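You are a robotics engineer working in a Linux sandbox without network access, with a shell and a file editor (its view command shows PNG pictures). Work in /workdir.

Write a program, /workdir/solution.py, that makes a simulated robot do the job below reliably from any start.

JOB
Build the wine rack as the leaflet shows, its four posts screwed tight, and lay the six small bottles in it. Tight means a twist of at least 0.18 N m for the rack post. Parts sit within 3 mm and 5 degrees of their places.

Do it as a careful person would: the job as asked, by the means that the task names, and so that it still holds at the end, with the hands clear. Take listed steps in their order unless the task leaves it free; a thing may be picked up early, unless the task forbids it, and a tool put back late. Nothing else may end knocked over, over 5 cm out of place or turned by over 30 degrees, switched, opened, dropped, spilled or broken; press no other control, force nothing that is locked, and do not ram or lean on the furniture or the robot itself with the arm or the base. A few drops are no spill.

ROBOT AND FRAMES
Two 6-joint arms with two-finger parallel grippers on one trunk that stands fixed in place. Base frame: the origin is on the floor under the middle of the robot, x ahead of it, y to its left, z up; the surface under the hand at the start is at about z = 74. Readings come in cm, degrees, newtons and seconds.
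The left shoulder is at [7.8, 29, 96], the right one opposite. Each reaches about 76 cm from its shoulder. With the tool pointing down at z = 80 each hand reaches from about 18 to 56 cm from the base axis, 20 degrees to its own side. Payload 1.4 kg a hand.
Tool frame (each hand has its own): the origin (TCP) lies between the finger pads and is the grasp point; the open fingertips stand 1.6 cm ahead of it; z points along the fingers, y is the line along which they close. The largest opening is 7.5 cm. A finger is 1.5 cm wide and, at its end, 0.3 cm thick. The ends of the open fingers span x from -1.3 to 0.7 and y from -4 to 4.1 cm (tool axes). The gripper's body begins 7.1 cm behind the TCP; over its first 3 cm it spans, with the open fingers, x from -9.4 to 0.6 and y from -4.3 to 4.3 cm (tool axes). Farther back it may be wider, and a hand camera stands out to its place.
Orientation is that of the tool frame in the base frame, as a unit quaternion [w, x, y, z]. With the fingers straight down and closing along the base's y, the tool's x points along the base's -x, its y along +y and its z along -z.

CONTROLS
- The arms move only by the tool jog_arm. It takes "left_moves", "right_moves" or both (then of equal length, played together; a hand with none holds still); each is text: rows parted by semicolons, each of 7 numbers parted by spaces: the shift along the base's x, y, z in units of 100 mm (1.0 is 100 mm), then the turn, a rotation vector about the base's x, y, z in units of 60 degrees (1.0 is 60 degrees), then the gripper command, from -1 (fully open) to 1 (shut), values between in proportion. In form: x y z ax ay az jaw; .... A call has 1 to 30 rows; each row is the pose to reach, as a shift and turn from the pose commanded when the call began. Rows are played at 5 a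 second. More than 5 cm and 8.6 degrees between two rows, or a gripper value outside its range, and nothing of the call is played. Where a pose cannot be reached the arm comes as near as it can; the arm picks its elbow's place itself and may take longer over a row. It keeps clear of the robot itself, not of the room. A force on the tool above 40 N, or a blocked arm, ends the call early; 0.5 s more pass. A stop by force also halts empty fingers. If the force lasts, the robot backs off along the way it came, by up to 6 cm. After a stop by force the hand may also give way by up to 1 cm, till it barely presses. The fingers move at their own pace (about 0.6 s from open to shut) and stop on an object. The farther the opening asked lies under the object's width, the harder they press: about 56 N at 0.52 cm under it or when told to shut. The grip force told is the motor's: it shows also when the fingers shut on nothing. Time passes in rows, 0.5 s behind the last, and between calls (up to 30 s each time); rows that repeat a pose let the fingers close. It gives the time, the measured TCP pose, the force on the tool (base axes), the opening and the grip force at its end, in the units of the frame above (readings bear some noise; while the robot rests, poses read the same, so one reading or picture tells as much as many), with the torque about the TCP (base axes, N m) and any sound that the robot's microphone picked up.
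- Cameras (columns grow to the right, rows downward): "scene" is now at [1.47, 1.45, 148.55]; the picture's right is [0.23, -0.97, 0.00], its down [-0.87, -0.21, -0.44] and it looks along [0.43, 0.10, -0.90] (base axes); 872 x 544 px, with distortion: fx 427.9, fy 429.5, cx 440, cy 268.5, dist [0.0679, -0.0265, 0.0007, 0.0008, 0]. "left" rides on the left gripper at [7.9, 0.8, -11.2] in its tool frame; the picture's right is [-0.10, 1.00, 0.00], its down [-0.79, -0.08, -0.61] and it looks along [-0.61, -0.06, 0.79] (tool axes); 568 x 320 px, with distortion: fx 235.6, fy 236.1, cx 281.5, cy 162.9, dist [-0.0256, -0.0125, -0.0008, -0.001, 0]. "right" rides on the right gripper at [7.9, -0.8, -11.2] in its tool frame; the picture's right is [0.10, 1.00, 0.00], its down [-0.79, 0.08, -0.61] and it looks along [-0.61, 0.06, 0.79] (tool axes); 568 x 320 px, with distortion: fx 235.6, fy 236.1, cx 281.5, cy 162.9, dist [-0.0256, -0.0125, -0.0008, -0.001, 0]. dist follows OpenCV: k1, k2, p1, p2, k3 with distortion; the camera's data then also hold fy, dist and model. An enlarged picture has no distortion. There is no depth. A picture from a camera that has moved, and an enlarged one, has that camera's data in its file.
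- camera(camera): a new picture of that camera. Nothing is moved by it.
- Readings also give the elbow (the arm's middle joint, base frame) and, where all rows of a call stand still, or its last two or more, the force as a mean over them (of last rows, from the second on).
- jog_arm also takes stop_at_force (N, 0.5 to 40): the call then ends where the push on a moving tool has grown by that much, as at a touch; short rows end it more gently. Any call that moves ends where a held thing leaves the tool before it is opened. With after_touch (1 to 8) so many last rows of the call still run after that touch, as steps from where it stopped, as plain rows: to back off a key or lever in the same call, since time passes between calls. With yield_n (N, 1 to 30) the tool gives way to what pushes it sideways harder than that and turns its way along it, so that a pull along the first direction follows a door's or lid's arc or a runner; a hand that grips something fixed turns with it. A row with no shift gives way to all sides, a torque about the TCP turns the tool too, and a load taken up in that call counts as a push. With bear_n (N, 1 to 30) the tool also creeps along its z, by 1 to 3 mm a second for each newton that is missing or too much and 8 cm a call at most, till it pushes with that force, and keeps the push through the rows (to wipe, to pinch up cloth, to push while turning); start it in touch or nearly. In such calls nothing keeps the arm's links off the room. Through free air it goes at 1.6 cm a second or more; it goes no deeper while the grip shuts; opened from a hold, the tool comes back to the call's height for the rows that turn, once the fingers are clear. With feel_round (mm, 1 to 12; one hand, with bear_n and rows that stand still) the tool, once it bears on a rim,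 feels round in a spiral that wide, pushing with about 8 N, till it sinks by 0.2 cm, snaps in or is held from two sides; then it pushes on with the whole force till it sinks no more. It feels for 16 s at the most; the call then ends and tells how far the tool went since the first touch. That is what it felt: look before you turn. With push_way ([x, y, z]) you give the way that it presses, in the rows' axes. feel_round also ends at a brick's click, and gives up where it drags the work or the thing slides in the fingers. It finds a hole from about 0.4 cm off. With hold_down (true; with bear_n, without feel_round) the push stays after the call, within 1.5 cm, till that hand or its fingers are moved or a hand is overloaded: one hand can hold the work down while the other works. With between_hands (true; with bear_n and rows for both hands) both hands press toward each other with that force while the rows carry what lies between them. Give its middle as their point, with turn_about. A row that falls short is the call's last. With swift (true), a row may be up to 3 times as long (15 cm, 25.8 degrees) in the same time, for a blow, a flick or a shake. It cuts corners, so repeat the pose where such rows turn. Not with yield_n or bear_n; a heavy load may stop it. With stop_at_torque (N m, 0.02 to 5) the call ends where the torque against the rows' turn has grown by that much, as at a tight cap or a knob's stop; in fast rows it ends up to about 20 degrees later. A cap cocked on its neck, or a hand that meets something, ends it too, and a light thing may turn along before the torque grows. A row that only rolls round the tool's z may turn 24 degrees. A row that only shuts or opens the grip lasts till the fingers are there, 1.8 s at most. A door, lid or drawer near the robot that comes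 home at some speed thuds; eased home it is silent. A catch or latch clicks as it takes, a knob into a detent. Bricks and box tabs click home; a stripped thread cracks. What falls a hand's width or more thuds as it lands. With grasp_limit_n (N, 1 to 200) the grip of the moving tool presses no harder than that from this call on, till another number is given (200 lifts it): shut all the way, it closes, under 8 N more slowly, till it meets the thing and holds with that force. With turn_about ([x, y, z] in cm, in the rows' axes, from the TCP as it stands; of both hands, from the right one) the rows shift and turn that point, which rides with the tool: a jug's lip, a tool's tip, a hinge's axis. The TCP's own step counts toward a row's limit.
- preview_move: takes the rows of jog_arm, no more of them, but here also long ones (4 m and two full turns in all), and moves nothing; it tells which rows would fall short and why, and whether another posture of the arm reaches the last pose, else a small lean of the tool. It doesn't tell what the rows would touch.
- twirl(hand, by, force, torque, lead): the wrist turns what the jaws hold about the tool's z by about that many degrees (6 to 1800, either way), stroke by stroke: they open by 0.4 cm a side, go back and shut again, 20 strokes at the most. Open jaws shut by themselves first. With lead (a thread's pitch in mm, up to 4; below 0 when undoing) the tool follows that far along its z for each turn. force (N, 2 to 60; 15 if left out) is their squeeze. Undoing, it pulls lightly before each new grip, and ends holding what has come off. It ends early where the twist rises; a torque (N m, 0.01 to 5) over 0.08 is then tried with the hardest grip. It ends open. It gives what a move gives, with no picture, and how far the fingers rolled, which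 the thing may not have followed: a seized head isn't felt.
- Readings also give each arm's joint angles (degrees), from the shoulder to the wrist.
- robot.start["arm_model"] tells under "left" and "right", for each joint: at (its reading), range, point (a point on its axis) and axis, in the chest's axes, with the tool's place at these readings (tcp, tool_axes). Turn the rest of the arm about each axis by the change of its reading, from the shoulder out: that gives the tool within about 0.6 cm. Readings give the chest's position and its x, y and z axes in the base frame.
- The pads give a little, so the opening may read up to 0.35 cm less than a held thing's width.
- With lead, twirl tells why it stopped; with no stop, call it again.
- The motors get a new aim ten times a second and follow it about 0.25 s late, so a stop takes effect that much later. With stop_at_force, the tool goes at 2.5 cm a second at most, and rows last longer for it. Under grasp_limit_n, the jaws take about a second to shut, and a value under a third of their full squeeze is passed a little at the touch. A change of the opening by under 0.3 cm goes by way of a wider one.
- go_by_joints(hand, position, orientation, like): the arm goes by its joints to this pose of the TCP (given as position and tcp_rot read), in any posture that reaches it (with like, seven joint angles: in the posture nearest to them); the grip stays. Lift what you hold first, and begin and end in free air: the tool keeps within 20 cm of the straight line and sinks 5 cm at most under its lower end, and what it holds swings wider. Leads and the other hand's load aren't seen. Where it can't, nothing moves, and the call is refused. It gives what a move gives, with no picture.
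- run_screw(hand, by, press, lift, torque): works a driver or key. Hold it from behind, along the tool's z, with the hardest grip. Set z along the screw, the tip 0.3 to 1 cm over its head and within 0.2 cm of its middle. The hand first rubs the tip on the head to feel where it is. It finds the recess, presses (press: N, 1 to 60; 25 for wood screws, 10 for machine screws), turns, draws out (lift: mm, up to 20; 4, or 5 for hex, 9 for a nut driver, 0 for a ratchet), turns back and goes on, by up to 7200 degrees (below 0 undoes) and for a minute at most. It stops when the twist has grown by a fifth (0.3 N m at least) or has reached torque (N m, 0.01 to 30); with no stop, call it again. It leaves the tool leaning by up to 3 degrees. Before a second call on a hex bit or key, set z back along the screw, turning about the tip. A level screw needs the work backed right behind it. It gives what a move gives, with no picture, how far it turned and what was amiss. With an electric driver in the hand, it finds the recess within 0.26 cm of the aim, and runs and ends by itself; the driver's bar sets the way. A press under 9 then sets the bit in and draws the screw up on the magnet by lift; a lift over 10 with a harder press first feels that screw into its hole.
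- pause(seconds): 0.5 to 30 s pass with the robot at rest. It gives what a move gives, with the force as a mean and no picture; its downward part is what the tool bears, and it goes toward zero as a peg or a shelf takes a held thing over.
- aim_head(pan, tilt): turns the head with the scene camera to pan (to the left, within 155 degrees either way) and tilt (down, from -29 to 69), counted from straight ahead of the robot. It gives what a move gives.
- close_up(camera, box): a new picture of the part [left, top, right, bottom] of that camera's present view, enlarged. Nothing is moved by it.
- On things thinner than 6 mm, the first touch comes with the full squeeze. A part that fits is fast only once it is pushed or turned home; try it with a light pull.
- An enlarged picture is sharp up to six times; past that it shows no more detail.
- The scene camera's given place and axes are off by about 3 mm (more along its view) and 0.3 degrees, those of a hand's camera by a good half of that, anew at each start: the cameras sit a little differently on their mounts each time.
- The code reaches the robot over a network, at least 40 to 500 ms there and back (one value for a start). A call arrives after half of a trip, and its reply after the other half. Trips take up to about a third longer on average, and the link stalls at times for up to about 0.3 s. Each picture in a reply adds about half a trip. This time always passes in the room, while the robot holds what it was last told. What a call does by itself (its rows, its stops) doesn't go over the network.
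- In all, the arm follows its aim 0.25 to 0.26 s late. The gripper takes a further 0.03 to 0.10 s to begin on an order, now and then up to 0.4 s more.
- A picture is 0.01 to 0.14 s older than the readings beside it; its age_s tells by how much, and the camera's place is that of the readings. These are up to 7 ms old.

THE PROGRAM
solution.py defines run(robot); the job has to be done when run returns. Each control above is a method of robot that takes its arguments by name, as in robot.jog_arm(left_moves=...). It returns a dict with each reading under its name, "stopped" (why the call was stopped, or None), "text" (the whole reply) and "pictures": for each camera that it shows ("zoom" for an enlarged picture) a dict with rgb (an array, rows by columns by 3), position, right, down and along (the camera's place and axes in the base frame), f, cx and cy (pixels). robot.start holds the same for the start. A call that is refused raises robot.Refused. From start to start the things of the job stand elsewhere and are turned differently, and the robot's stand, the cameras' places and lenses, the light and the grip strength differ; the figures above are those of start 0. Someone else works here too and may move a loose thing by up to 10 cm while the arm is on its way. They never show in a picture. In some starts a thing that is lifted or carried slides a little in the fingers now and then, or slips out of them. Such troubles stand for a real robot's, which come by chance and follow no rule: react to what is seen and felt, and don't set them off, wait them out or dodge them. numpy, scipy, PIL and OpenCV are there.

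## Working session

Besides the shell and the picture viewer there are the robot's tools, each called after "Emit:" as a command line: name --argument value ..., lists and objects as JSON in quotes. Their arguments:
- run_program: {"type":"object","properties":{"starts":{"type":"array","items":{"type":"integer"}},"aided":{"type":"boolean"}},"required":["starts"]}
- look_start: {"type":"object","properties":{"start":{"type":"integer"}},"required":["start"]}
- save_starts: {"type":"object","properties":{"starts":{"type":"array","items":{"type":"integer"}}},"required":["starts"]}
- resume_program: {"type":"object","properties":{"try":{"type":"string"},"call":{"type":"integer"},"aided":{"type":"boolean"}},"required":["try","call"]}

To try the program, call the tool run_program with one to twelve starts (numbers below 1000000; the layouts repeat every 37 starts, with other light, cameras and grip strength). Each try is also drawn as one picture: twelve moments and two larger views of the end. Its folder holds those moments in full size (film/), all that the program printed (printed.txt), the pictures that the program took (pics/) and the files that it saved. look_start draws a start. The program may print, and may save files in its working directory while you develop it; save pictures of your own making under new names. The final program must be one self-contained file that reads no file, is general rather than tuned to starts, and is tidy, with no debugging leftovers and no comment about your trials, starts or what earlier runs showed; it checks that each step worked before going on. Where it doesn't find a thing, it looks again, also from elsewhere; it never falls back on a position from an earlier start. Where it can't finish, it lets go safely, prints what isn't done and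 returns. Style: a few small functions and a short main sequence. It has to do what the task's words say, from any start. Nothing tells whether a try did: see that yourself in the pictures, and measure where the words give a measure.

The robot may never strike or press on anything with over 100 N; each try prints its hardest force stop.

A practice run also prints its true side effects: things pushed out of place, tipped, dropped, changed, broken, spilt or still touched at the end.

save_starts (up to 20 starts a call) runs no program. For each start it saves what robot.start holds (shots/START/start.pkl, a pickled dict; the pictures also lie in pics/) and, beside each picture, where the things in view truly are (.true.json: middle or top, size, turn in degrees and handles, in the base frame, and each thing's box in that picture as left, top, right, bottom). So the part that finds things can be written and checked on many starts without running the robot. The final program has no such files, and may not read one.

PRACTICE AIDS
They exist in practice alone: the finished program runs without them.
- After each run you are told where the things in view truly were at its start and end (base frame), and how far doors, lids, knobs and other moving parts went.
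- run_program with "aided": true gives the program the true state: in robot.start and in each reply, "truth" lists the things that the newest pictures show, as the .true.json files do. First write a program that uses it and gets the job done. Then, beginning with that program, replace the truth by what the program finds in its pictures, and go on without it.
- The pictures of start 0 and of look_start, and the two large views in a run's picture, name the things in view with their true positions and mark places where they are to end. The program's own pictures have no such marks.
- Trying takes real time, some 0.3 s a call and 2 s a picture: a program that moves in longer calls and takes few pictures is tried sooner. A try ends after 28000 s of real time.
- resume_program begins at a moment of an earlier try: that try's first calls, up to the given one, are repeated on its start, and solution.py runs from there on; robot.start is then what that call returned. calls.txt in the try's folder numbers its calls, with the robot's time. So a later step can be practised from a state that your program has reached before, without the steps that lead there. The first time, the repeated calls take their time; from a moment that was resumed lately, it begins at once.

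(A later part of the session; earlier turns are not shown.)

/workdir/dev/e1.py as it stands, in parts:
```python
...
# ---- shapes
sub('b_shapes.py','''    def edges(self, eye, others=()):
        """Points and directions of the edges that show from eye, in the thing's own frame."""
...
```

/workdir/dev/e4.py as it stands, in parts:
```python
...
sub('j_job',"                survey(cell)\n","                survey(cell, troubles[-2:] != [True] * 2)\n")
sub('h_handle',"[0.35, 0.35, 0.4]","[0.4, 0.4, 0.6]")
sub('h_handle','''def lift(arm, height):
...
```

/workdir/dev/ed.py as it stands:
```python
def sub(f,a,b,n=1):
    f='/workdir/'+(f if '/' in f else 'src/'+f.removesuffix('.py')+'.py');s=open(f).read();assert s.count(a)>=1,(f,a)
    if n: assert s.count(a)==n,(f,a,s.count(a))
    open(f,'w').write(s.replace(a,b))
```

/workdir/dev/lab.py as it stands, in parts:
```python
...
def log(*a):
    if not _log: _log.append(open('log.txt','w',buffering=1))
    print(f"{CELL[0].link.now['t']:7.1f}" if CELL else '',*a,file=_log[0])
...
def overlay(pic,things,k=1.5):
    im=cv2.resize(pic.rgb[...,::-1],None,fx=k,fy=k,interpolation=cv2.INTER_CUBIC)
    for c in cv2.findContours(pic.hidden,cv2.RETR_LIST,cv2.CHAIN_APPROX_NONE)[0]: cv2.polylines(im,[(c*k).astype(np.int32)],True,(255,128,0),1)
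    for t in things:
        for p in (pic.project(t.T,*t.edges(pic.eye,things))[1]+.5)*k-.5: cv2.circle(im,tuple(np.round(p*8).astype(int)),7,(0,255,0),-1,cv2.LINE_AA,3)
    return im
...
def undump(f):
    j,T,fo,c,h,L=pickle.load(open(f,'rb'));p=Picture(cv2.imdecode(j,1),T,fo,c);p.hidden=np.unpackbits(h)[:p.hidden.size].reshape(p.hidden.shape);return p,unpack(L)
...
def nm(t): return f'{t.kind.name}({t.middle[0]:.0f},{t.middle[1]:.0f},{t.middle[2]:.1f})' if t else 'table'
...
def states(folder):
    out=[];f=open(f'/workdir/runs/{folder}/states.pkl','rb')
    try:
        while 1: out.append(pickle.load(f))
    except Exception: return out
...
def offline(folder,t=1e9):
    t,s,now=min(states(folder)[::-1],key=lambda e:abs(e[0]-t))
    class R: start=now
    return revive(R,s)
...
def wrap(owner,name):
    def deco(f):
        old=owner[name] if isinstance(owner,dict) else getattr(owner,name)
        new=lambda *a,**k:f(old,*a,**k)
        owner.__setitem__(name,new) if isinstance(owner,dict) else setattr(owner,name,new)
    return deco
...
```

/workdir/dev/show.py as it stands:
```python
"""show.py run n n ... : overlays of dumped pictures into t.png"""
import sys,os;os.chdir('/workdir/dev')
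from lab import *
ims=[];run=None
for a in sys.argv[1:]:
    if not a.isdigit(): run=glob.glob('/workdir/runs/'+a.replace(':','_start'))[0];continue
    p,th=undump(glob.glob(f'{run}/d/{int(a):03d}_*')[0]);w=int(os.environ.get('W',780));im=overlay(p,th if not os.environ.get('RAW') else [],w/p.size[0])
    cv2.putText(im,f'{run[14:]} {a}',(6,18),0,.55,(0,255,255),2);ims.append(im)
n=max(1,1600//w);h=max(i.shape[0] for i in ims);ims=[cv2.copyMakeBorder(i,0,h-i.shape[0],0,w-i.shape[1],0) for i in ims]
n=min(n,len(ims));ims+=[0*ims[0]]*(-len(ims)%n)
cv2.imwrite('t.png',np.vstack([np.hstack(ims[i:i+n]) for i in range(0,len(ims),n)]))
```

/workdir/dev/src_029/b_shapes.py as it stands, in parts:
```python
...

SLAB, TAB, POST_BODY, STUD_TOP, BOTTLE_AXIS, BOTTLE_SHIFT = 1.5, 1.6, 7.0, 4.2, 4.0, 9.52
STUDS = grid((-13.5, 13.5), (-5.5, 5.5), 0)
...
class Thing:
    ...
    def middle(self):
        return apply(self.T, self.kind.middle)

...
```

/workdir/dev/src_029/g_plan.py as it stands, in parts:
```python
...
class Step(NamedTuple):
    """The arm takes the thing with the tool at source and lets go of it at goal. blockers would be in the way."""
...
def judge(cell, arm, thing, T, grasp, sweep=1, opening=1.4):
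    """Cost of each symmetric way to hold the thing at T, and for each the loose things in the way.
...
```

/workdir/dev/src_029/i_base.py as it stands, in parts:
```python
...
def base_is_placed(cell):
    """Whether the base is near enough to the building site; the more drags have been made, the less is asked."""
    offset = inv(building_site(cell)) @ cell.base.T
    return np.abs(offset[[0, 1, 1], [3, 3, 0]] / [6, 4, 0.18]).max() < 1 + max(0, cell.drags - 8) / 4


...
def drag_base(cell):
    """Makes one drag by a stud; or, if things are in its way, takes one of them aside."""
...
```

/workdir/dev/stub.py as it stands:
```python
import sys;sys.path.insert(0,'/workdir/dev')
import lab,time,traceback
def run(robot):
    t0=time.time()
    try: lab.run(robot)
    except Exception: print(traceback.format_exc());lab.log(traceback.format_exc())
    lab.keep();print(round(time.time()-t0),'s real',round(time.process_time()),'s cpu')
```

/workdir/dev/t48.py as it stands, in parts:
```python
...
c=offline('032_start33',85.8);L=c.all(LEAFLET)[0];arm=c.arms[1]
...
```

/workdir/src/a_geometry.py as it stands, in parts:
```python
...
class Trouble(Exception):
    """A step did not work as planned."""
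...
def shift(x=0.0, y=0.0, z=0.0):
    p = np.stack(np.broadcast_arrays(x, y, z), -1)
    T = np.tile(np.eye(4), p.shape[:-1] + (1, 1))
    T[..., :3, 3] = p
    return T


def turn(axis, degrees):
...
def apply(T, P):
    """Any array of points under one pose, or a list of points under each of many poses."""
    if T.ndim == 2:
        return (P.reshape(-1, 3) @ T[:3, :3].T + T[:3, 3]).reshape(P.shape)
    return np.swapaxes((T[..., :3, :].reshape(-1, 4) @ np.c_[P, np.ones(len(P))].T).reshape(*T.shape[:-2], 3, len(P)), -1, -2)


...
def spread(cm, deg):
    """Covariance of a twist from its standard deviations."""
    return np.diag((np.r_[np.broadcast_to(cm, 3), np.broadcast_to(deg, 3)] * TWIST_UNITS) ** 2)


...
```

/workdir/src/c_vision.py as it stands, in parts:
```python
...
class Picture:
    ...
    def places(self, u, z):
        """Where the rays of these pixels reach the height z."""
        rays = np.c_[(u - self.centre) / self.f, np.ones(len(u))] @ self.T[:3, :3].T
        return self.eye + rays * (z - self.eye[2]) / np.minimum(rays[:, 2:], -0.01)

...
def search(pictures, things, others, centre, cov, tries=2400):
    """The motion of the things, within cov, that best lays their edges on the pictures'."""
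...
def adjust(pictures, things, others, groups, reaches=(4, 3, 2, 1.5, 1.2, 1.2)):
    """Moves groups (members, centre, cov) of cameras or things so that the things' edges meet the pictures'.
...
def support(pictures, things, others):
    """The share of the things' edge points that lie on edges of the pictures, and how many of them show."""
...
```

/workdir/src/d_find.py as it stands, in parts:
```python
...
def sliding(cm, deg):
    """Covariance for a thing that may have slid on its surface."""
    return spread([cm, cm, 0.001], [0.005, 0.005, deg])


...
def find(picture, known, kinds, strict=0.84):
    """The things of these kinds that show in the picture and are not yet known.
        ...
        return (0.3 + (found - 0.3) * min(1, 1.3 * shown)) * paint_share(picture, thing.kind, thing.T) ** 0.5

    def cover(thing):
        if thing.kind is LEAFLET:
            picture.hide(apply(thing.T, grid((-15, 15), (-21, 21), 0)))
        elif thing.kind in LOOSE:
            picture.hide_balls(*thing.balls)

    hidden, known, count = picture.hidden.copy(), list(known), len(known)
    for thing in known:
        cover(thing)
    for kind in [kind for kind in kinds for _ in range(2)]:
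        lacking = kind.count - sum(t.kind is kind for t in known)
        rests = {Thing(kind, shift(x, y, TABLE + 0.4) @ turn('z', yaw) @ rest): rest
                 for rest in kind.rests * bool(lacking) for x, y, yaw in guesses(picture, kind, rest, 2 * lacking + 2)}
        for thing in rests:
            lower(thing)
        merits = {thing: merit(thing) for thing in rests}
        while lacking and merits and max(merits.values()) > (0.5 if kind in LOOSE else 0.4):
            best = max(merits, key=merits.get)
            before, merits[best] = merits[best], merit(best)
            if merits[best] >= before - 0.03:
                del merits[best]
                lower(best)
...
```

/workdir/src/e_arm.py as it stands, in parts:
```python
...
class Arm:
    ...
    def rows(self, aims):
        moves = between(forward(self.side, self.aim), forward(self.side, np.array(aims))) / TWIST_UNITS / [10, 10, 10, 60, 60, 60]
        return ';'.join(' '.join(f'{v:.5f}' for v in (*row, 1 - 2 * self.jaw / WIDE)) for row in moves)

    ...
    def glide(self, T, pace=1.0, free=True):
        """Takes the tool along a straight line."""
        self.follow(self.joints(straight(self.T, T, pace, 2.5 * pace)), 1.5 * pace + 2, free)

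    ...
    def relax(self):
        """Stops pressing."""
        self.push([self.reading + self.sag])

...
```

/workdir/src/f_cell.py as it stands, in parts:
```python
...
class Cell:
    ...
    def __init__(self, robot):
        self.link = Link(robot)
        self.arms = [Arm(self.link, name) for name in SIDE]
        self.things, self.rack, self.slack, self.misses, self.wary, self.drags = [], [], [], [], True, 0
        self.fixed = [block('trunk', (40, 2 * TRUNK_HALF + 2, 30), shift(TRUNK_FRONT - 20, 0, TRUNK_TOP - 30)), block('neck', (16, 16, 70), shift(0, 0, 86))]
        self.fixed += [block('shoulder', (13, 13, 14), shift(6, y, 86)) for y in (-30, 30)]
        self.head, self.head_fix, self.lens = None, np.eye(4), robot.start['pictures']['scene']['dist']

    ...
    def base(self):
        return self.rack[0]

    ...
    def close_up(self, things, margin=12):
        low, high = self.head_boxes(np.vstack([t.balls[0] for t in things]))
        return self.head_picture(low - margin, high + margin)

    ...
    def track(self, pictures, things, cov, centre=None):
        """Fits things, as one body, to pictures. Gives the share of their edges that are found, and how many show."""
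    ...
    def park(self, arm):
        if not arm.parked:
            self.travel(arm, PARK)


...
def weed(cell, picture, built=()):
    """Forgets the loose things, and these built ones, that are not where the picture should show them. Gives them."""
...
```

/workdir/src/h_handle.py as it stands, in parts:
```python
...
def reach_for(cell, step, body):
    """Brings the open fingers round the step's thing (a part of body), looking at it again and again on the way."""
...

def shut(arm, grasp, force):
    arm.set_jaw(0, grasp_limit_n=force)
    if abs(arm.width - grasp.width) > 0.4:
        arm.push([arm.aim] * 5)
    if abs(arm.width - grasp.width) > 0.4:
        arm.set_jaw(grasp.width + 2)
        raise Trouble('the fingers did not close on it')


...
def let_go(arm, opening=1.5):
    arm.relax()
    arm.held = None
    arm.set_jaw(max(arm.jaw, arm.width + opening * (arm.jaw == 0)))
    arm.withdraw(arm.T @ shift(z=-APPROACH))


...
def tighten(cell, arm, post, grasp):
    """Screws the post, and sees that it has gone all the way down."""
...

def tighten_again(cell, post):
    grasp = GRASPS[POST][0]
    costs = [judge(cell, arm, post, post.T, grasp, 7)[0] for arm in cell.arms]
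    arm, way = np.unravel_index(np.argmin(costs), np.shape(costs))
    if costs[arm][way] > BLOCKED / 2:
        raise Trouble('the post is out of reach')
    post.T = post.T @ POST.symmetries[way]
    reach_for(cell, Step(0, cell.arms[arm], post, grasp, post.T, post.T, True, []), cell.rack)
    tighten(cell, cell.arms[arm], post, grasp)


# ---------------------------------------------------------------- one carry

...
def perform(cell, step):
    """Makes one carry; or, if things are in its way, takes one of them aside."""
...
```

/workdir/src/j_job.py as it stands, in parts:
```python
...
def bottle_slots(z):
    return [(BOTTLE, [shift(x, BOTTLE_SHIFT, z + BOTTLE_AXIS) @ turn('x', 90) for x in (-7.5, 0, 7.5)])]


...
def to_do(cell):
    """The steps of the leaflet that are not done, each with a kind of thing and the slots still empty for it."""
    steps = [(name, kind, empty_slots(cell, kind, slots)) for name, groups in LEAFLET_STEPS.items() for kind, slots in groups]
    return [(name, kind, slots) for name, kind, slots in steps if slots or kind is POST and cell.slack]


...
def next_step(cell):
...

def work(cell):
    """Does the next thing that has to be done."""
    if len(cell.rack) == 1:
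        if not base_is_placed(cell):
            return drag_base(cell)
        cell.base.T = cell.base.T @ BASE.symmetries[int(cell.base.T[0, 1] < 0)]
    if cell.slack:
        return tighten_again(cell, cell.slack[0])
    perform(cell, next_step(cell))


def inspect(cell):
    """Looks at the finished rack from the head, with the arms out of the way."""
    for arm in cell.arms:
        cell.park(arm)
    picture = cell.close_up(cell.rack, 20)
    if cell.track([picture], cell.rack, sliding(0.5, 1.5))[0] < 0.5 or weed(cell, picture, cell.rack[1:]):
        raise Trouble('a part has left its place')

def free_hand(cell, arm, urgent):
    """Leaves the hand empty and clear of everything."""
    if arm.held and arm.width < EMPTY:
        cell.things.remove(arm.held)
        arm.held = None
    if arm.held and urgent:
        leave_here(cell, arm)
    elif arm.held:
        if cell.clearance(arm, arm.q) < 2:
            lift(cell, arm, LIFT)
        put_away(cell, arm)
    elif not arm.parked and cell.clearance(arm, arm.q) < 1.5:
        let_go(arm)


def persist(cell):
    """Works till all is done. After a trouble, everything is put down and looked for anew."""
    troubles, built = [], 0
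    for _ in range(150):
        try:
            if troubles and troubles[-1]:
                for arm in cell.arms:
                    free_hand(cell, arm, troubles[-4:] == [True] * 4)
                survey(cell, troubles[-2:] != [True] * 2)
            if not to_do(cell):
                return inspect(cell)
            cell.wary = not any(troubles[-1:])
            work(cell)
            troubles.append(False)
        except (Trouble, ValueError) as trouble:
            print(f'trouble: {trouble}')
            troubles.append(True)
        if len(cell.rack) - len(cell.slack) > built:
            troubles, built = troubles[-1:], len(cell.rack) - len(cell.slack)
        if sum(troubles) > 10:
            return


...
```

View /workdir/dev/t.png

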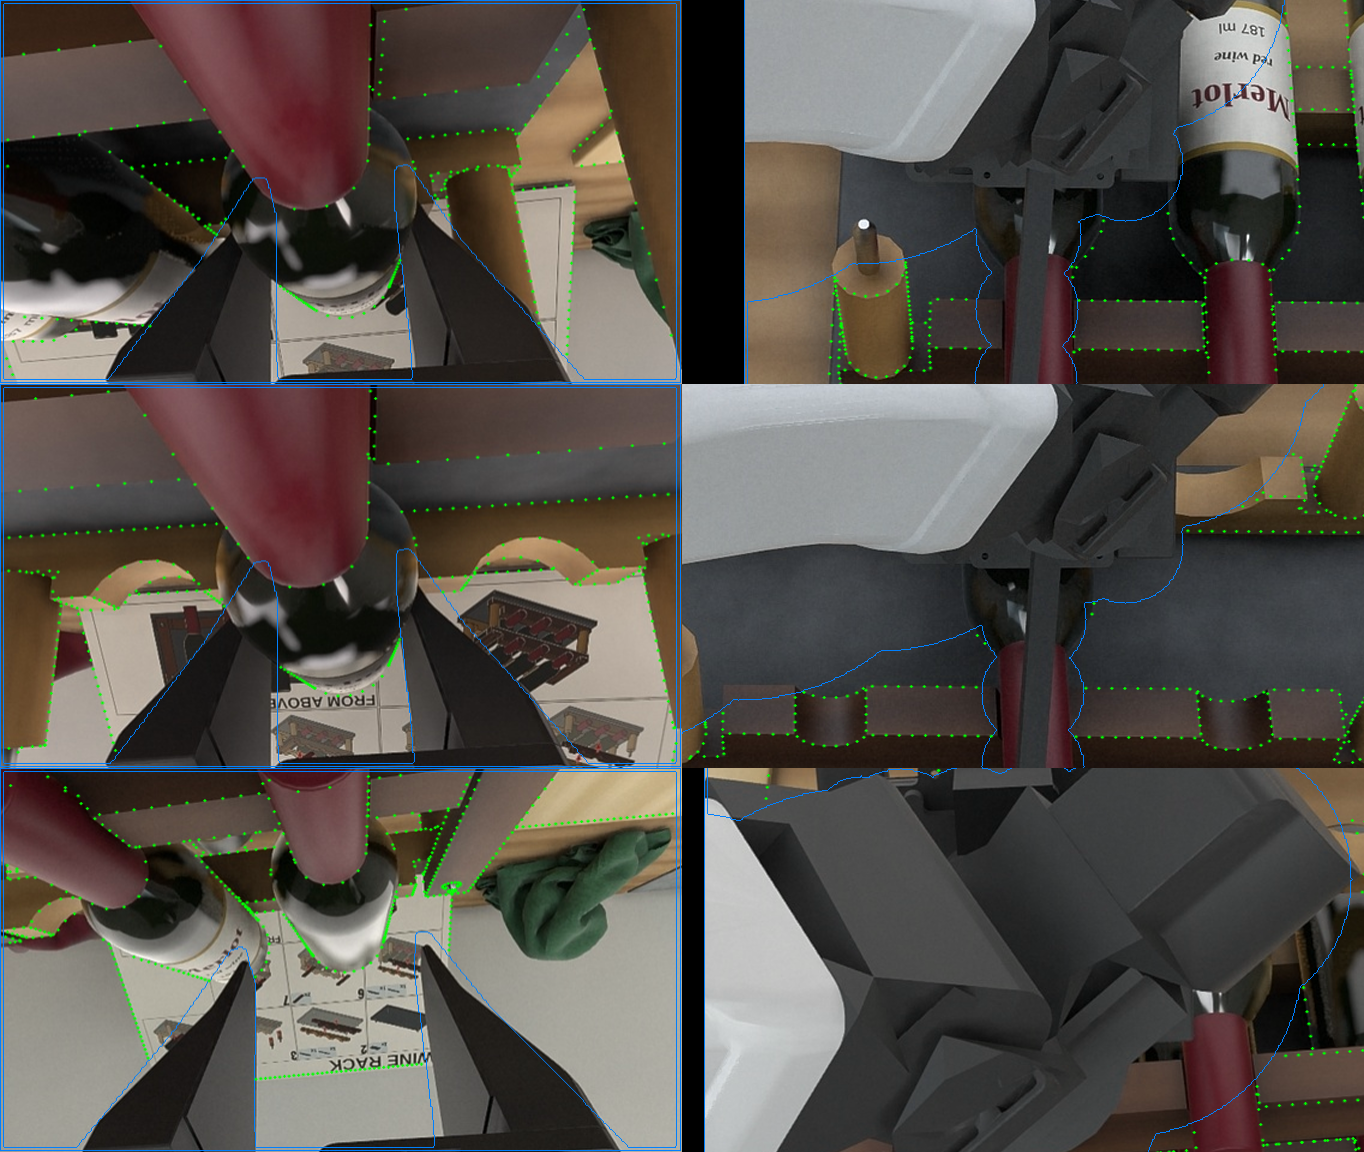

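```bash
cd /workdir/dev; cat > ev8.py <<'E'
from lab import *
import lab;lab.log=lambda *a:0
slots=bottle_slots(UPPER)[0][1];out=[]
for f in sys.argv[1:]:
    e=glob.glob(f'/workdir/runs/{f}/d/*_end.pkl');c=offline(f)
    if not e or len(c.rack)<17: continue
    p,th=undump(e[0]);tr=c.link.now['truth'];base=[t for t in th if t.kind is BASE][0];B=base.T
    P=np.array([apply(inv(B),np.array(x['centre']))[:2] for x in tr if x['name'] in('slate base','rack post')]);N=np.r_[STUDS[:,:2],[[0,0]]]
    N=N[norm(P[:,None]-N,axis=2).argmin(1)]
    A=np.r_[np.c_[np.ones(len(N)),0*N[:,0],-N[:,1]],np.c_[0*N[:,0],np.ones(len(N)),N[:,0]]];x=np.linalg.lstsq(A,np.r_[(P-N)[:,0],(P-N)[:,1]],rcond=None)[0]
    Bt=B@shift(x[0],x[1])@turn('z',np.degrees(x[2]))
    parts=[t for t in th if t.kind in(BASE,POST,TIE,NECK_RAIL,BOTTLE_RAIL)];up=[t for t in th if t.kind is BOTTLE and t.middle[2]>85]
    T0=p.T=inv(search([p],parts,th,base.middle,spread([.3,.3,.1],[.05,.05,.5])))@p.T
    true=[apply(inv(Bt),np.array(min((q for q in tr if 'merlot' in q['name']),key=lambda q:norm(b.middle-q['centre']))['centre']))[1] for b in up];rows=[true];Ts=[b.T for b in up]
    K=np.kron(np.eye(2),B[:3,:3])
    for marks,cam in ((parts,spread(.2,[.05,.05,.4])),([t for t in parts if t.middle[2]>84],spread(.2,[.05,.05,.4])),(parts,spread(.2,.4))):
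      for cov in (spread([.05,.3,.05],.3),spread([.05,.3,.01],[.05,.3,.3])):
        p.T=T0
        for b,T in zip(up,Ts): b.T=T
        adjust([p],marks,th,[([p],base.middle,cam)],(3,2,1.5))
        for b in up: adjust([p],[b],th,[([b],b.middle,K@cov@K.T)],(8,5,3,2,1.5,1.2))
        rows.append([apply(inv(B),b.middle)[1] for b in up])
    out.append(rows);print(f,np.array(rows[1])-true,support([p],up,th),p.f/70)
O=np.array(out)
for k in range(1,7): d=O[:,k]-O[:,0];print('%.3f±%.3f within %.3f'%(d.mean(),d.std(),(d-d.mean(1,keepdims=True)).std()*1.22))
cv2.imwrite('t.png',overlay(p,th,1.3))
E
cd ../runs; A=$(ls -d 029_* 027_*); cd ../dev; python3 ev8.py $A | sed 's/np.float64//' | cut -c1-60
```

```text
027_start19 [-0.13 -0.1  -0.04] ((0.65625), 288) 17.54285714
027_start20 [ 0.04 -0.    0.02] ((0.7716262975778547), 289) 
027_start21 [-0.1  -0.06 -0.03] ((0.6816608996539792), 289) 
027_start22 [-0.07 -0.09 -0.02] ((0.65625), 288) 18.71
027_start23 [-0.05 -0.02 -0.04] ((0.6701388888888888), 288) 
027_start24 [-0.21 -0.04 -0.  ] ((0.7058823529411765), 289) 
027_start27 [-0.01  0.01 -0.  ] ((0.7854671280276817), 289) 
027_start30 [-0.08 -0.14 -0.08] ((0.657439446366782), 289) 1
027_start35 [-0.28 -0.2  -0.06] ((0.7275862068965517), 290) 
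027_start88 [-0.04 -0.06 -0.17] ((0.6), 290) 18.504285714285
029_start111 [ 0.01 -0.01  0.03] ((0.6736111111111112), 288)
029_start114 [-0.03 -0.08  0.04] ((0.6920415224913494), 289)
029_start124 [-0.06 -0.05 -0.03] ((0.6979166666666666), 288)
029_start127 [-0.08  0.02 -0.05] ((0.7282229965156795), 287)
029_start136 [-0.01  0.02  0.04] ((0.7197231833910035), 289)
029_start32 [-0.05 -0.17 -0.02] ((0.6816608996539792), 289) 
029_start33 [-0.08  0.03  0.06] ((0.671280276816609), 289) 2
029_start36 [-0.04 -0.09 -0.07] ((0.6840277777777778), 288) 
-0.051±0.067 within 0.056
-0.035±0.055 within 0.042
-0.060±0.070 within 0.055
-0.044±0.060 within 0.039
-0.074±0.086 within 0.056
-0.060±0.080 within 0.041
```

View /workdir/dev/t.png

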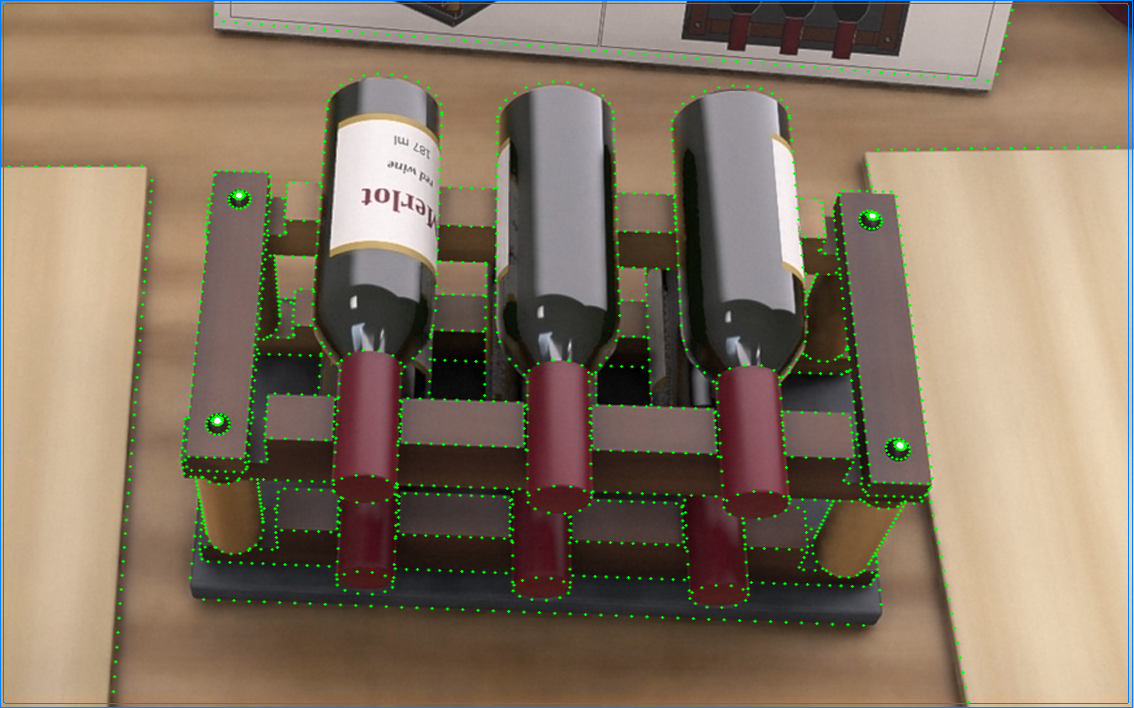

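```bash
cd /workdir/dev; cat > e6.py <<'E'
from ed import sub
sub('b_shapes',"4.0, 9.52","4.0, 9.55")
sub('d_find','''    def cover(thing):
        if thing.kind is LEAFLET:
''','''    def cover(thing):
        if thing.kind is LEAFLET and kind is not BOTTLE:
''')
sub('d_find','''    for thing in known:
        cover(thing)
    for kind in [kind for kind in kinds for _ in range(2)]:
''','''    for kind in [kind for kind in kinds for _ in range(2)]:
        picture.hidden = hidden.copy()
        for thing in known:
            cover(thing)
''')
sub('d_find',"hidden, known, count = picture.hidden.copy(), list","hidden, known, count = picture.hidden, list")
sub('f_cell',"self.misses, self.wary, self.drags = [], [], [], [], True, 0","self.misses = [], [], [], []\n        self.wary, self.drags, self.slides = True, 0, 0")
sub('h_handle','''def shut(arm, grasp, force):''','''def reach_into_rack(cell, thing, grasps, sweep=1):
    """Brings the fingers round a thing that is built in. Gives the arm and the grasp that it chose."""
    holds = list(itertools.product(cell.arms, grasps))
    costs = np.array([judge(cell, arm, thing, thing.T, grasp, sweep)[0] + grasp.cost for arm, grasp in holds])
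    hold, way = np.unravel_index(costs.argmin(), costs.shape)
    if costs.min() > BLOCKED / 2:
        raise Trouble(f'the {thing.kind.name} is out of reach')
    thing.T = thing.T @ thing.kind.symmetries[way]
    reach_for(cell, Step(0, holds[hold][0], thing, holds[hold][1], thing.T, thing.T, True, []), cell.rack)
    return holds[hold]


def shut(arm, grasp, force):''')
s=open('/workdir/src/h_handle.py').read()
i=s.index("def tighten_again(");j=s.index("# ---------------------------------------------------------------- one carry")
s=s[:i]+'''# ---------------------------------------------------------------- truing the bottles

def stray(cell, bottle):
    """How far a bottle in the rack lies from its place, along the base's y."""
    return (inv(cell.base.T) @ bottle.T)[1, 3] - BOTTLE_SHIFT


def measure_bottles(cell, bottles):
    """Sees where bottles lie in their notches. A hand looks along them, so the head does it, with the arms out of the way."""
    for arm in cell.arms:
        cell.park(arm)
    picture, axes = cell.close_up(cell.rack, 20), np.kron(np.eye(2), cell.base.T[:3, :3])
    if cell.track([picture], cell.rack, sliding(0.5, 1.5))[0] < 0.5 or weed(cell, picture, bottles):
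        raise Trouble('a part has left its place')
    frame = [t for t in cell.rack if t.kind is not BOTTLE]
    adjust([picture], frame, cell.things, [([picture], cell.base.middle, spread(0.2, [0.05, 0.05, 0.4]))], (3, 2, 1.5))
    for bottle in bottles:
        cell.track([picture], [bottle], axes @ spread([0.03, 0.7, 0.01], 0.05) @ axes.T)


def slide(cell, bottle):
    """Grips a bottle in the rack and moves it along its axis to its place."""
    arm, grasp = reach_into_rack(cell, bottle, [grasp for grasp in GRASPS[BOTTLE] if grasp.final])
    shut(arm, grasp, 200)
    arm.relax()
    start, axis, by, beyond = arm.T, cell.base.T[:3, 1], -stray(cell, bottle), 0
    for _ in range(6):
        arm.glide(shift(*axis * (by + beyond)) @ start, 0.5, free=False)
        lack = by - (arm.T - start)[:3, 3] @ axis
        if abs(lack) < 0.05:
            break
        beyond += 0.7 * lack
    bottle.T = shift(*axis * (by - lack)) @ bottle.T
    let_go(arm)


def true_up(cell):
    """Slides the bottles of the layer just laid till all of them lie in their places."""
    while True:
        bottles = [t for t in cell.rack[-3:] if t.kind is BOTTLE]
        measure_bottles(cell, bottles)
        worst = max(bottles, key=lambda bottle: abs(stray(cell, bottle)))
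        if abs(stray(cell, worst)) < 0.17 or cell.slides >= 6:
            return
        cell.slides += 1
        slide(cell, worst)


'''+s[j:]
open('/workdir/src/h_handle.py','w').write(s)
s=open('/workdir/src/j_job.py').read()
i=s.index("def work(");j=s.index("def free_hand(")
s=s[:i]+'''def work(cell):
    """Does the next thing that has to be done."""
    if len(cell.rack) == 1:
        if not base_is_placed(cell):
            return drag_base(cell)
        cell.base.T = cell.base.T @ BASE.symmetries[int(cell.base.T[0, 1] < 0)]
    if cell.slack:
        arm, grasp = reach_into_rack(cell, cell.slack[0], GRASPS[POST][:1], 7)
        return tighten(cell, arm, cell.slack[0], grasp)
    if cell.rack[-1].kind is not BOTTLE:
        cell.slides = 0
    elif to_do(cell)[0][1] is not BOTTLE:
        true_up(cell)
    perform(cell, next_step(cell))


'''+s[j:]
s=s.replace("return inspect(cell)","return true_up(cell)")
open('/workdir/src/j_job.py','w').write(s)
E
python3 e6.py; cat >> hooks.py <<'E'
def true_strays(c,bs):
    tr=c.link.now.get('truth',[]);B=c.base.T;P=[apply(inv(B),np.array(x['centre']))[:2] for x in tr if x['name'] in('slate base','rack post')]
    if len(P)<3: return ''
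    P=np.array(P);N=np.r_[STUDS[:,:2],[[0,0]]];N=N[norm(P[:,None]-N,axis=2).argmin(1)]
    A=np.r_[np.c_[np.ones(len(N)),0*N[:,0],-N[:,1]],np.c_[0*N[:,0],np.ones(len(N)),N[:,0]]];x=np.linalg.lstsq(A,np.r_[(P-N)[:,0],(P-N)[:,1]],rcond=None)[0]
    Bt=B@shift(x[0],x[1])@turn('z',np.degrees(x[2]))
    return np.array([apply(inv(Bt),np.array(min((q for q in tr if 'merlot' in q['name']),key=lambda q:norm(b.middle-q['centre']))['centre']))[1]-.35 for b in bs])
@wrap(G,'measure_bottles')
def _(old,c,bs):
    old(c,bs);log('MEASURED',f'call {NCALL[0]}',np.array([stray(c,b) for b in bs]),'true',true_strays(c,bs))
@wrap(G,'slide')
def _(old,c,b):
    log('SLIDE',nm(b),round(stray(c,b),2));old(c,b);log('SLID',round(stray(c,b),2))
E
cat > t49.py <<'E'
"""first find on stored overviews against what the run ended up with"""
from lab import *
import lab;lab.log=lambda *a:0;lab.dump=lambda *a:0
for f in sys.argv[1:]:
    view,old=undump(glob.glob(f'/workdir/runs/{f}/d/001_find.pkl')[0]);truth=next((s[2]['truth'] for s in states(f) if len(s[2].get('truth',[]))>=15),None)
    new=find(view,[],ALL_KINDS);d=lambda t,L:min([norm(t.middle-o.middle) for o in L if o.kind is t.kind]+[99])
    a,b=[nm(t) for t in new if d(t,old)>1.5],[nm(t) for t in old if d(t,new)>1.5]
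    if a or b: print(f,'+',a,'-',b,flush=True)
E
cd ../runs; A=$(ls -d 031_* 030_* 029_* 027_* 025_*); cd ../dev; set -- $A; h=$(( $# / 2 )); python3 t49.py "${@:1:$h}" > o1.txt 2>&1 &  python3 t49.py "${@:$((h+1))}" > o2.txt 2>&1; wait; cat o1.txt o2.txt; grep -E "FINISH (bottle|neck|bottle rail)" ../runs/029_start36/log.txt | cut -c1-40 | tr '\n' ';'; grep PICK ../runs/029_start36/log.txt | cut -c1-60 | sed -n '8,16p'; tail -1 ../runs/029_start36/calls.txt; cat ../runs/029_start36/printed.txt | tail -2
```

```text
025_start44 + [] - ['post(34,4,79.0)']
025_start45 + ['leaflet(65,-3,86.0)'] - ['leaflet(64,-2,87.8)']
025_start48 + ['board(40,34,74.4)'] - ['board(36,34,74.4)']
025_start53 + [] - ['neck rail(74,-73,75.0)']
027_start21 + ['leaflet(75,-3,86.8)'] - ['leaflet(73,-2,87.8)']
027_start24 + [] - ['cross tie(53,-41,75.4)']
027_start35 + ['bottle(67,-54,76.5)'] - ['bottle(64,-54,76.5)', 'post(18,-61,79.0)']
029_start112 + [] - ['post(28,-32,79.8)']
029_start114 + ['bottle(66,-50,76.5)'] - []
029_start127 + ['neck rail(19,6,75.8)'] - []
029_start136 + ['board(39,35,74.4)'] - ['board(35,45,74.4)', 'post(41,52,76.1)']
029_start137 + [] - ['post(58,-38,75.3)', 'post(19,9,79.0)']
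029_start33 + ['bottle(56,-16,83.2)'] - []
029_start34 + ['leaflet(76,0,88.6)', 'board(46,34,74.4)'] - ['leaflet(76,0,87.1)', 'board(41,34,74.4)']
030_start114 + [] - ['bottle(66,-50,76.5)']
030_start127 + ['leaflet(69,1,87.8)'] - ['leaflet(68,2,88.1)']
030_start33 + ['leaflet(72,-7,87.9)'] - ['leaflet(73,-7,87.2)']
031_start33 + ['bottle(56,-16,83.2)', 'bottle(41,50,76.5)'] - []
  329.2 FINISH bottle rail(46,-8,77.0) m;  448.1 FINISH neck rail(35,-8,77.3) mis; 1416.8 FINISH bottle(41,-8,79.5) miss [; 1576.1 FINISH bottle(41,-0,79.5) miss [; 1672.5 FINISH bottle(41,-15,79.5) miss ; 1759.7 FINISH bottle rail(46,-8,85.6) m; 1833.1 FINISH neck rail(35,-8,85.9) mis; 2046.5 FINISH bottle(41,-8,88.1) miss [; 2121.0 FINISH bottle(41,-0,88.1) miss [; 2198.8 FINISH bottle(41,-15,88.1) miss ; 1102.8 PICK call 505 r post(34,-41,79.7) g0 cost 2.5 -> [35
 1336.9 PICK call 618 l bottle(30,46,83.2) g4 cost 2.0 -> [4
 1416.8 PICK call 657 r bottle(28,2,83.3) g16 cost 11.0 -> [
 1492.1 PICK call 682 l bottle(47,40,83.2) g2 cost 4.2 -> [5
 1576.1 PICK call 722 r bottle(27,-16,83.2) g2 cost 9.2 -> [
 1672.5 PICK call 769 l bottle rail(40,19,76.2) g3 cost 3.9 
 1759.7 PICK call 818 r neck rail(41,-28,76.7) g1 cost 2.7 -
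 1833.1 PICK call 857 l cross tie(52,23,75.4) g1 cost 1.8 ->
 1911.0 PICK call 901 r cross tie(55,-41,75.4) g1 cost 1.7 -
1058 2213.9 s close_up
done
5296 s real 178 s cpu
```

```bash
cd /workdir; ls; ls src dev | head -150; wc src/*; cat dev/build.sh; cat dev/limit.txt
```

```text
dev
pics
runs
shots
solution.py
src
start0
dev:
__pycache__
bot.sh
bottles.pkl
build.sh
d
e1.py
e2.py
e3.py
e4.py
e5.py
e6.py
ed.py
ev.py
ev2.py
ev3.npy
ev3.py
ev4.py
ev5.py
ev5finish.npy
ev5watch.npy
ev6.py
ev7.py
ev7finish.npy
ev7watch.npy
ev8.py
hooks.py
kin.py
kin0.py
lab.py
lay0.png
lay1.png
lay2.png
layouts.py
lead1.pkl
lead2.pkl
leafims.pkl
lg.sh
limit.txt
log.txt
looks.pkl
m0.png
m1.png
meas.py
o1.txt
o2.txt
pecks.pkl
prev.pkl
show.py
src_022
src_025
src_027
src_029
stub.py
sum.sh
sv.py
t.png
t1.png
t1.py
t10.py
t11.py
t12.py
t13.py
t14.py
t15.py
t16.py
t17.py
t18.py
t19.py
t2.png
t2.py
t20.py
t21.py
t22.py
t23.py
t24.py
t25.py
t26.py
t27.py
t28.py
t29.py
t3.png
t3.py
t30.py
t31.py
t32.py
t33.py
t34.py
t35.py
t36.py
t37.py
t38.py
t39.py
t4.py
t40.py
t41.py
t42.py
t43.py
t44.py
t45.py
t46.py
t47.py
t48.py
t49.py
t5.py
t6.py
t7.py
t8.py
t9.py
vis.py
xl.py

src:
a_geometry.py
b_shapes.py
c_vision.py
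d_find.py
e_arm.py
f_cell.py
g_plan.py
h_handle.py
i_base.py
j_job.py
   129    691   4784 src/a_geometry.py
   210   1395  10624 src/b_shapes.py
   216   1516  11536 src/c_vision.py
   177   1264   9103 src/d_find.py
   270   1547  12345 src/e_arm.py
   300   1719  13939 src/f_cell.py
   201   1640  11551 src/g_plan.py
   393   2123  17687 src/h_handle.py
    87    576   4293 src/i_base.py
   128    592   5051 src/j_job.py
  2111  13063 100913 total
#!/bin/bash
# build.sh final -> self-contained solution.py ; build.sh dev -> logging stub
cd /workdir
if [ "$1" = dev ]; then cp dev/stub.py solution.py; else cat src/[a-z]_*.py > solution.py; fi
wc -l solution.py
0
```

```bash
cd /workdir; cat src/j_job.py; cat src/i_base.py
```

```text
# ---------------------------------------------------------------- the job

def rail_slots(z):
    return [(BOTTLE_RAIL, [shift(0, 5.5, z)]), (NECK_RAIL, [shift(0, -5.5, z)])]


def bottle_slots(z):
    return [(BOTTLE, [shift(x, BOTTLE_SHIFT, z + BOTTLE_AXIS) @ turn('x', 90) for x in (-7.5, 0, 7.5)])]


UPPER = SLAB + TAB + POST_BODY
LEAFLET_STEPS = {'the lower rails': rail_slots(SLAB),
                 'the posts': [(POST, [shift(x, y, SLAB + TAB) for x, y, _ in STUDS])],
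                 'the lower bottles': bottle_slots(SLAB),
                 'the upper rails': rail_slots(UPPER),
                 'the cross ties': [(TIE, [shift(x, 0, UPPER + TAB) @ turn('z', 90) for x in (-13.5, 13.5)])],
                 'the upper bottles': bottle_slots(UPPER)}


def empty_slots(cell, kind, slots):
    built = [apply(inv(cell.base.T), t.middle) for t in cell.rack if t.kind is kind]
    return [slot for slot in slots if all(norm(apply(slot, kind.middle) - middle) > 2 for middle in built)]


def to_do(cell):
    """The steps of the leaflet that are not done, each with a kind of thing and the slots still empty for it."""
    steps = [(name, kind, empty_slots(cell, kind, slots)) for name, groups in LEAFLET_STEPS.items() for kind, slots in groups]
    return [(name, kind, slots) for name, kind, slots in steps if slots or kind is POST and cell.slack]


def hemmed_in(cell, thing):
    """Whether the parts that come before the thing's turn would make it hard to take; at its turn, whether the whole rack would."""
    def costs(rack):
        then = copy.copy(cell)
        then.rack, then.things = rack, rack + cell.all(BOARD, LEAFLET)
        return (judge(then, arm, thing, thing.T, grasp)[0].min() + grasp.cost for grasp in GRASPS[thing.kind] for arm in cell.arms)

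    steps = list(itertools.takewhile(lambda step: step[1] is not thing.kind, to_do(cell))) or to_do(cell)
    grown = cell.rack + [Thing(kind, cell.base.T @ slot) for _, kind, slots in steps for slot in slots]
    near = cell.base.dist(thing.balls[0], 16).min() < 15
    return near and all(cost > HARD for cost in costs(grown)) and min(costs(grown)) > min(costs(cell.rack)) + 1.5


def next_step(cell):
    _, kind, slots = to_do(cell)[0]
    urgent = [t for t in cell.loose() if cell.wary and hemmed_in(cell, t)]
    if urgent and all(t.kind is not kind for t in urgent):
        return step_aside(cell, urgent[0])
    if not cell.loose([kind]):
        raise Trouble(f'no {kind.name} was found')
    return best_step(cell, [t for t in urgent or cell.loose() if t.kind is kind], cell.base.T @ np.array(slots))


def work(cell):
    """Does the next thing that has to be done."""
    if len(cell.rack) == 1:
        if not base_is_placed(cell):
            return drag_base(cell)
        cell.base.T = cell.base.T @ BASE.symmetries[int(cell.base.T[0, 1] < 0)]
    if cell.slack:
        arm, grasp = reach_into_rack(cell, cell.slack[0], GRASPS[POST][:1], 7)
        return tighten(cell, arm, cell.slack[0], grasp)
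    if cell.rack[-1].kind is not BOTTLE:
        cell.slides = 0
    elif to_do(cell)[0][1] is not BOTTLE:
        true_up(cell)
    perform(cell, next_step(cell))


def free_hand(cell, arm, urgent):
    """Leaves the hand empty and clear of everything."""
    if arm.held and arm.width < EMPTY:
        cell.things.remove(arm.held)
        arm.held = None
    if arm.held and urgent:
        leave_here(cell, arm)
    elif arm.held:
        if cell.clearance(arm, arm.q) < 2:
            lift(cell, arm, LIFT)
        put_away(cell, arm)
    elif not arm.parked and cell.clearance(arm, arm.q) < 1.5:
        let_go(arm)


def persist(cell):
    """Works till all is done. After a trouble, everything is put down and looked for anew."""
    troubles, built = [], 0
    for _ in range(150):
        try:
            if troubles and troubles[-1]:
                for arm in cell.arms:
                    free_hand(cell, arm, troubles[-4:] == [True] * 4)
                survey(cell, troubles[-2:] != [True] * 2)
            if not to_do(cell):
                return true_up(cell)
            cell.wary = not any(troubles[-1:])
            work(cell)
            troubles.append(False)
        except (Trouble, ValueError) as trouble:
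            print(f'trouble: {trouble}')
            troubles.append(True)
        if len(cell.rack) - len(cell.slack) > built:
            troubles, built = troubles[-1:], len(cell.rack) - len(cell.slack)
        if sum(troubles) > 10:
            return


def clear_away(cell):
    for arm, urgent in itertools.product(cell.arms, (False, True)):
        try:
            free_hand(cell, arm, urgent)
            cell.park(arm)
        except Trouble as trouble:
            print(f'trouble: {trouble}')


def run(robot):
    cell = Cell(robot)
    try:
        get_ready(cell)
    except Trouble as trouble:
        return print(f'{trouble}; nothing is done')
    persist(cell)
    clear_away(cell)
    left = dict.fromkeys(name for name, _, _ in to_do(cell))
    print(f'not done: {", ".join(left)}' if left else 'done')


# ---------------------------------------------------------------- dragging the base to where both arms reach it

GYRATION = 10.0
RIM = np.r_[grid(np.linspace(-15.5, 15.5, 7), (-7.8, 7.8), 0.5), grid((-15.5, 15.5), (-2.6, 2.6), 0.5)]


def dragged(T, stud, ways, steps):
    """The poses that the base passes through while one stud is moved, again and again, by each of the ways."""
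    poses = [np.tile(T, (len(ways), 1, 1))]
    for _ in range(steps):
        r = poses[-1][:, :3, :3] @ stud
        spin = np.cross(r, ways)[:, 2] / (GYRATION ** 2 + stud @ stud)
        at = poses[-1][:, :3, 3] + r
        poses.append(shift(*(at + ways).T) @ turn('z', np.degrees(spin)) @ shift(*-at.T) @ poses[-1])
    return np.stack(poses[1:], 1)


def base_is_placed(cell):
    """Whether the base is near enough to the building site; the more drags have been made, the less is asked."""
    offset = inv(building_site(cell)) @ cell.base.T
    return np.abs(offset[[0, 1, 1], [3, 3, 0]] / [6, 4, 0.18]).max() < 1 + max(0, cell.drags - 8) / 4


def drags(cell):
    """All drags (stud, shift, poses passed), those that bring the base nearest to the building site first."""
    site, ways, found = building_site(cell), ring((0, 0, 0), 1, 24)[0], []
    for stud in STUDS:
        poses = dragged(cell.base.T, stud, ways, 16)
        rim = apply(poses, RIM)
        far = np.min([((rim - apply(site @ S, RIM)) ** 2).sum(-1).mean(-1) for S in BASE.symmetries], 0) ** 0.5
        for thing in cell.all(BOARD, LEAFLET):
            def depth(P):
                return (thing.kind.size[:2] / 2 + 0.3 - np.abs(apply(inv(thing.T), P)[..., :2])).min(-1).max(-1).clip(0)
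            crush = depth(rim) if thing.kind is BOARD else (1.5 - thing.dist(rim).min(-1)).clip(0)
            far += 6 * np.maximum.accumulate((crush - crush[:, 0].min()).clip(0), 1)
        found += [(far[k, n] + 0.08 * n, stud, ways[k] * (n + 1), poses[k, :n + 1]) for k, n in enumerate(1 + far[:, 1:].argmin(1))]
    return [drag[1:] for drag in sorted(found, key=lambda drag: drag[0])]


def drag_step(cell, stud, way, poses):
    """How to make this drag, or None if no arm can."""
    thing, steps = Thing(STUD, cell.base.T @ shift(*stud)), []
    rest = copy.copy(cell)
    rest.things = [t for t in cell.things if t is not cell.base]
    for arm, grasp in itertools.product(cell.arms, GRASPS[STUD]):
        ways = [judge(rest, arm, thing, shift(*way * part) @ thing.T, grasp) for part in (0, 0.5, 1.1)]
        costs = np.max([costs for costs, _ in ways], 0) + grasp.cost
        source, k = thing.T @ STUD.symmetries[costs.argmin()], costs.argmin()
        steps.append(Step(costs.min(), arm, thing, grasp, source, shift(*way) @ source, False, [t for _, blockers in ways for t in blockers[k]]))
    step = min(steps, key=lambda step: step.cost)
    swept = apply(poses, BASE.balls[:, :3])
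    step.blockers.extend(t for t in cell.loose() if t.dist(swept).min() < 1.8 and t.dist(swept).min() < t.dist(cell.base.balls[0]).min() + 0.3)
    return step if step.cost < np.inf else None


def haul(arm, way):
    """Moves the tool by this level shift, aiming beyond it as far as the soft arm gives. Tells how far it went."""
    start, beyond = arm.T, 0.7
    with contextlib.suppress(Trouble):
        for _ in range(3):
            arm.glide(shift(*way + beyond * unit(way)) @ start, 0.7, free=False)
            lack = norm(way) - (arm.T - start)[:3, 3] @ unit(way)
            if lack < 1.5:
                break
            beyond += min(lack, 2.5)
    return (arm.T - start)[:3, 3] * [1, 1, 0]


def drag_base(cell):
    """Makes one drag by a stud; or, if things are in its way, takes one of them aside."""
    for stud, way, poses in drags(cell)[:40]:
        step = drag_step(cell, stud, way, poses)
        if step and step.blockers:
            return perform(cell, step)
        if step:
            break
    else:
        raise Trouble('the base is out of reach')
    reach_for(cell, step, cell.rack)
    shut(step.arm, step.grasp, 25)
    cell.drags += 1
    cell.base.T = dragged(cell.base.T, stud, haul(step.arm, way)[None] / 16, 16)[0, -1]
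    let_go(step.arm, 2.5)
    if cell.track([cell.close_up(cell.rack, 30)], cell.rack, sliding(1.2, 7))[0] < 0.6:
        raise Trouble('the base is not where it should be')
```

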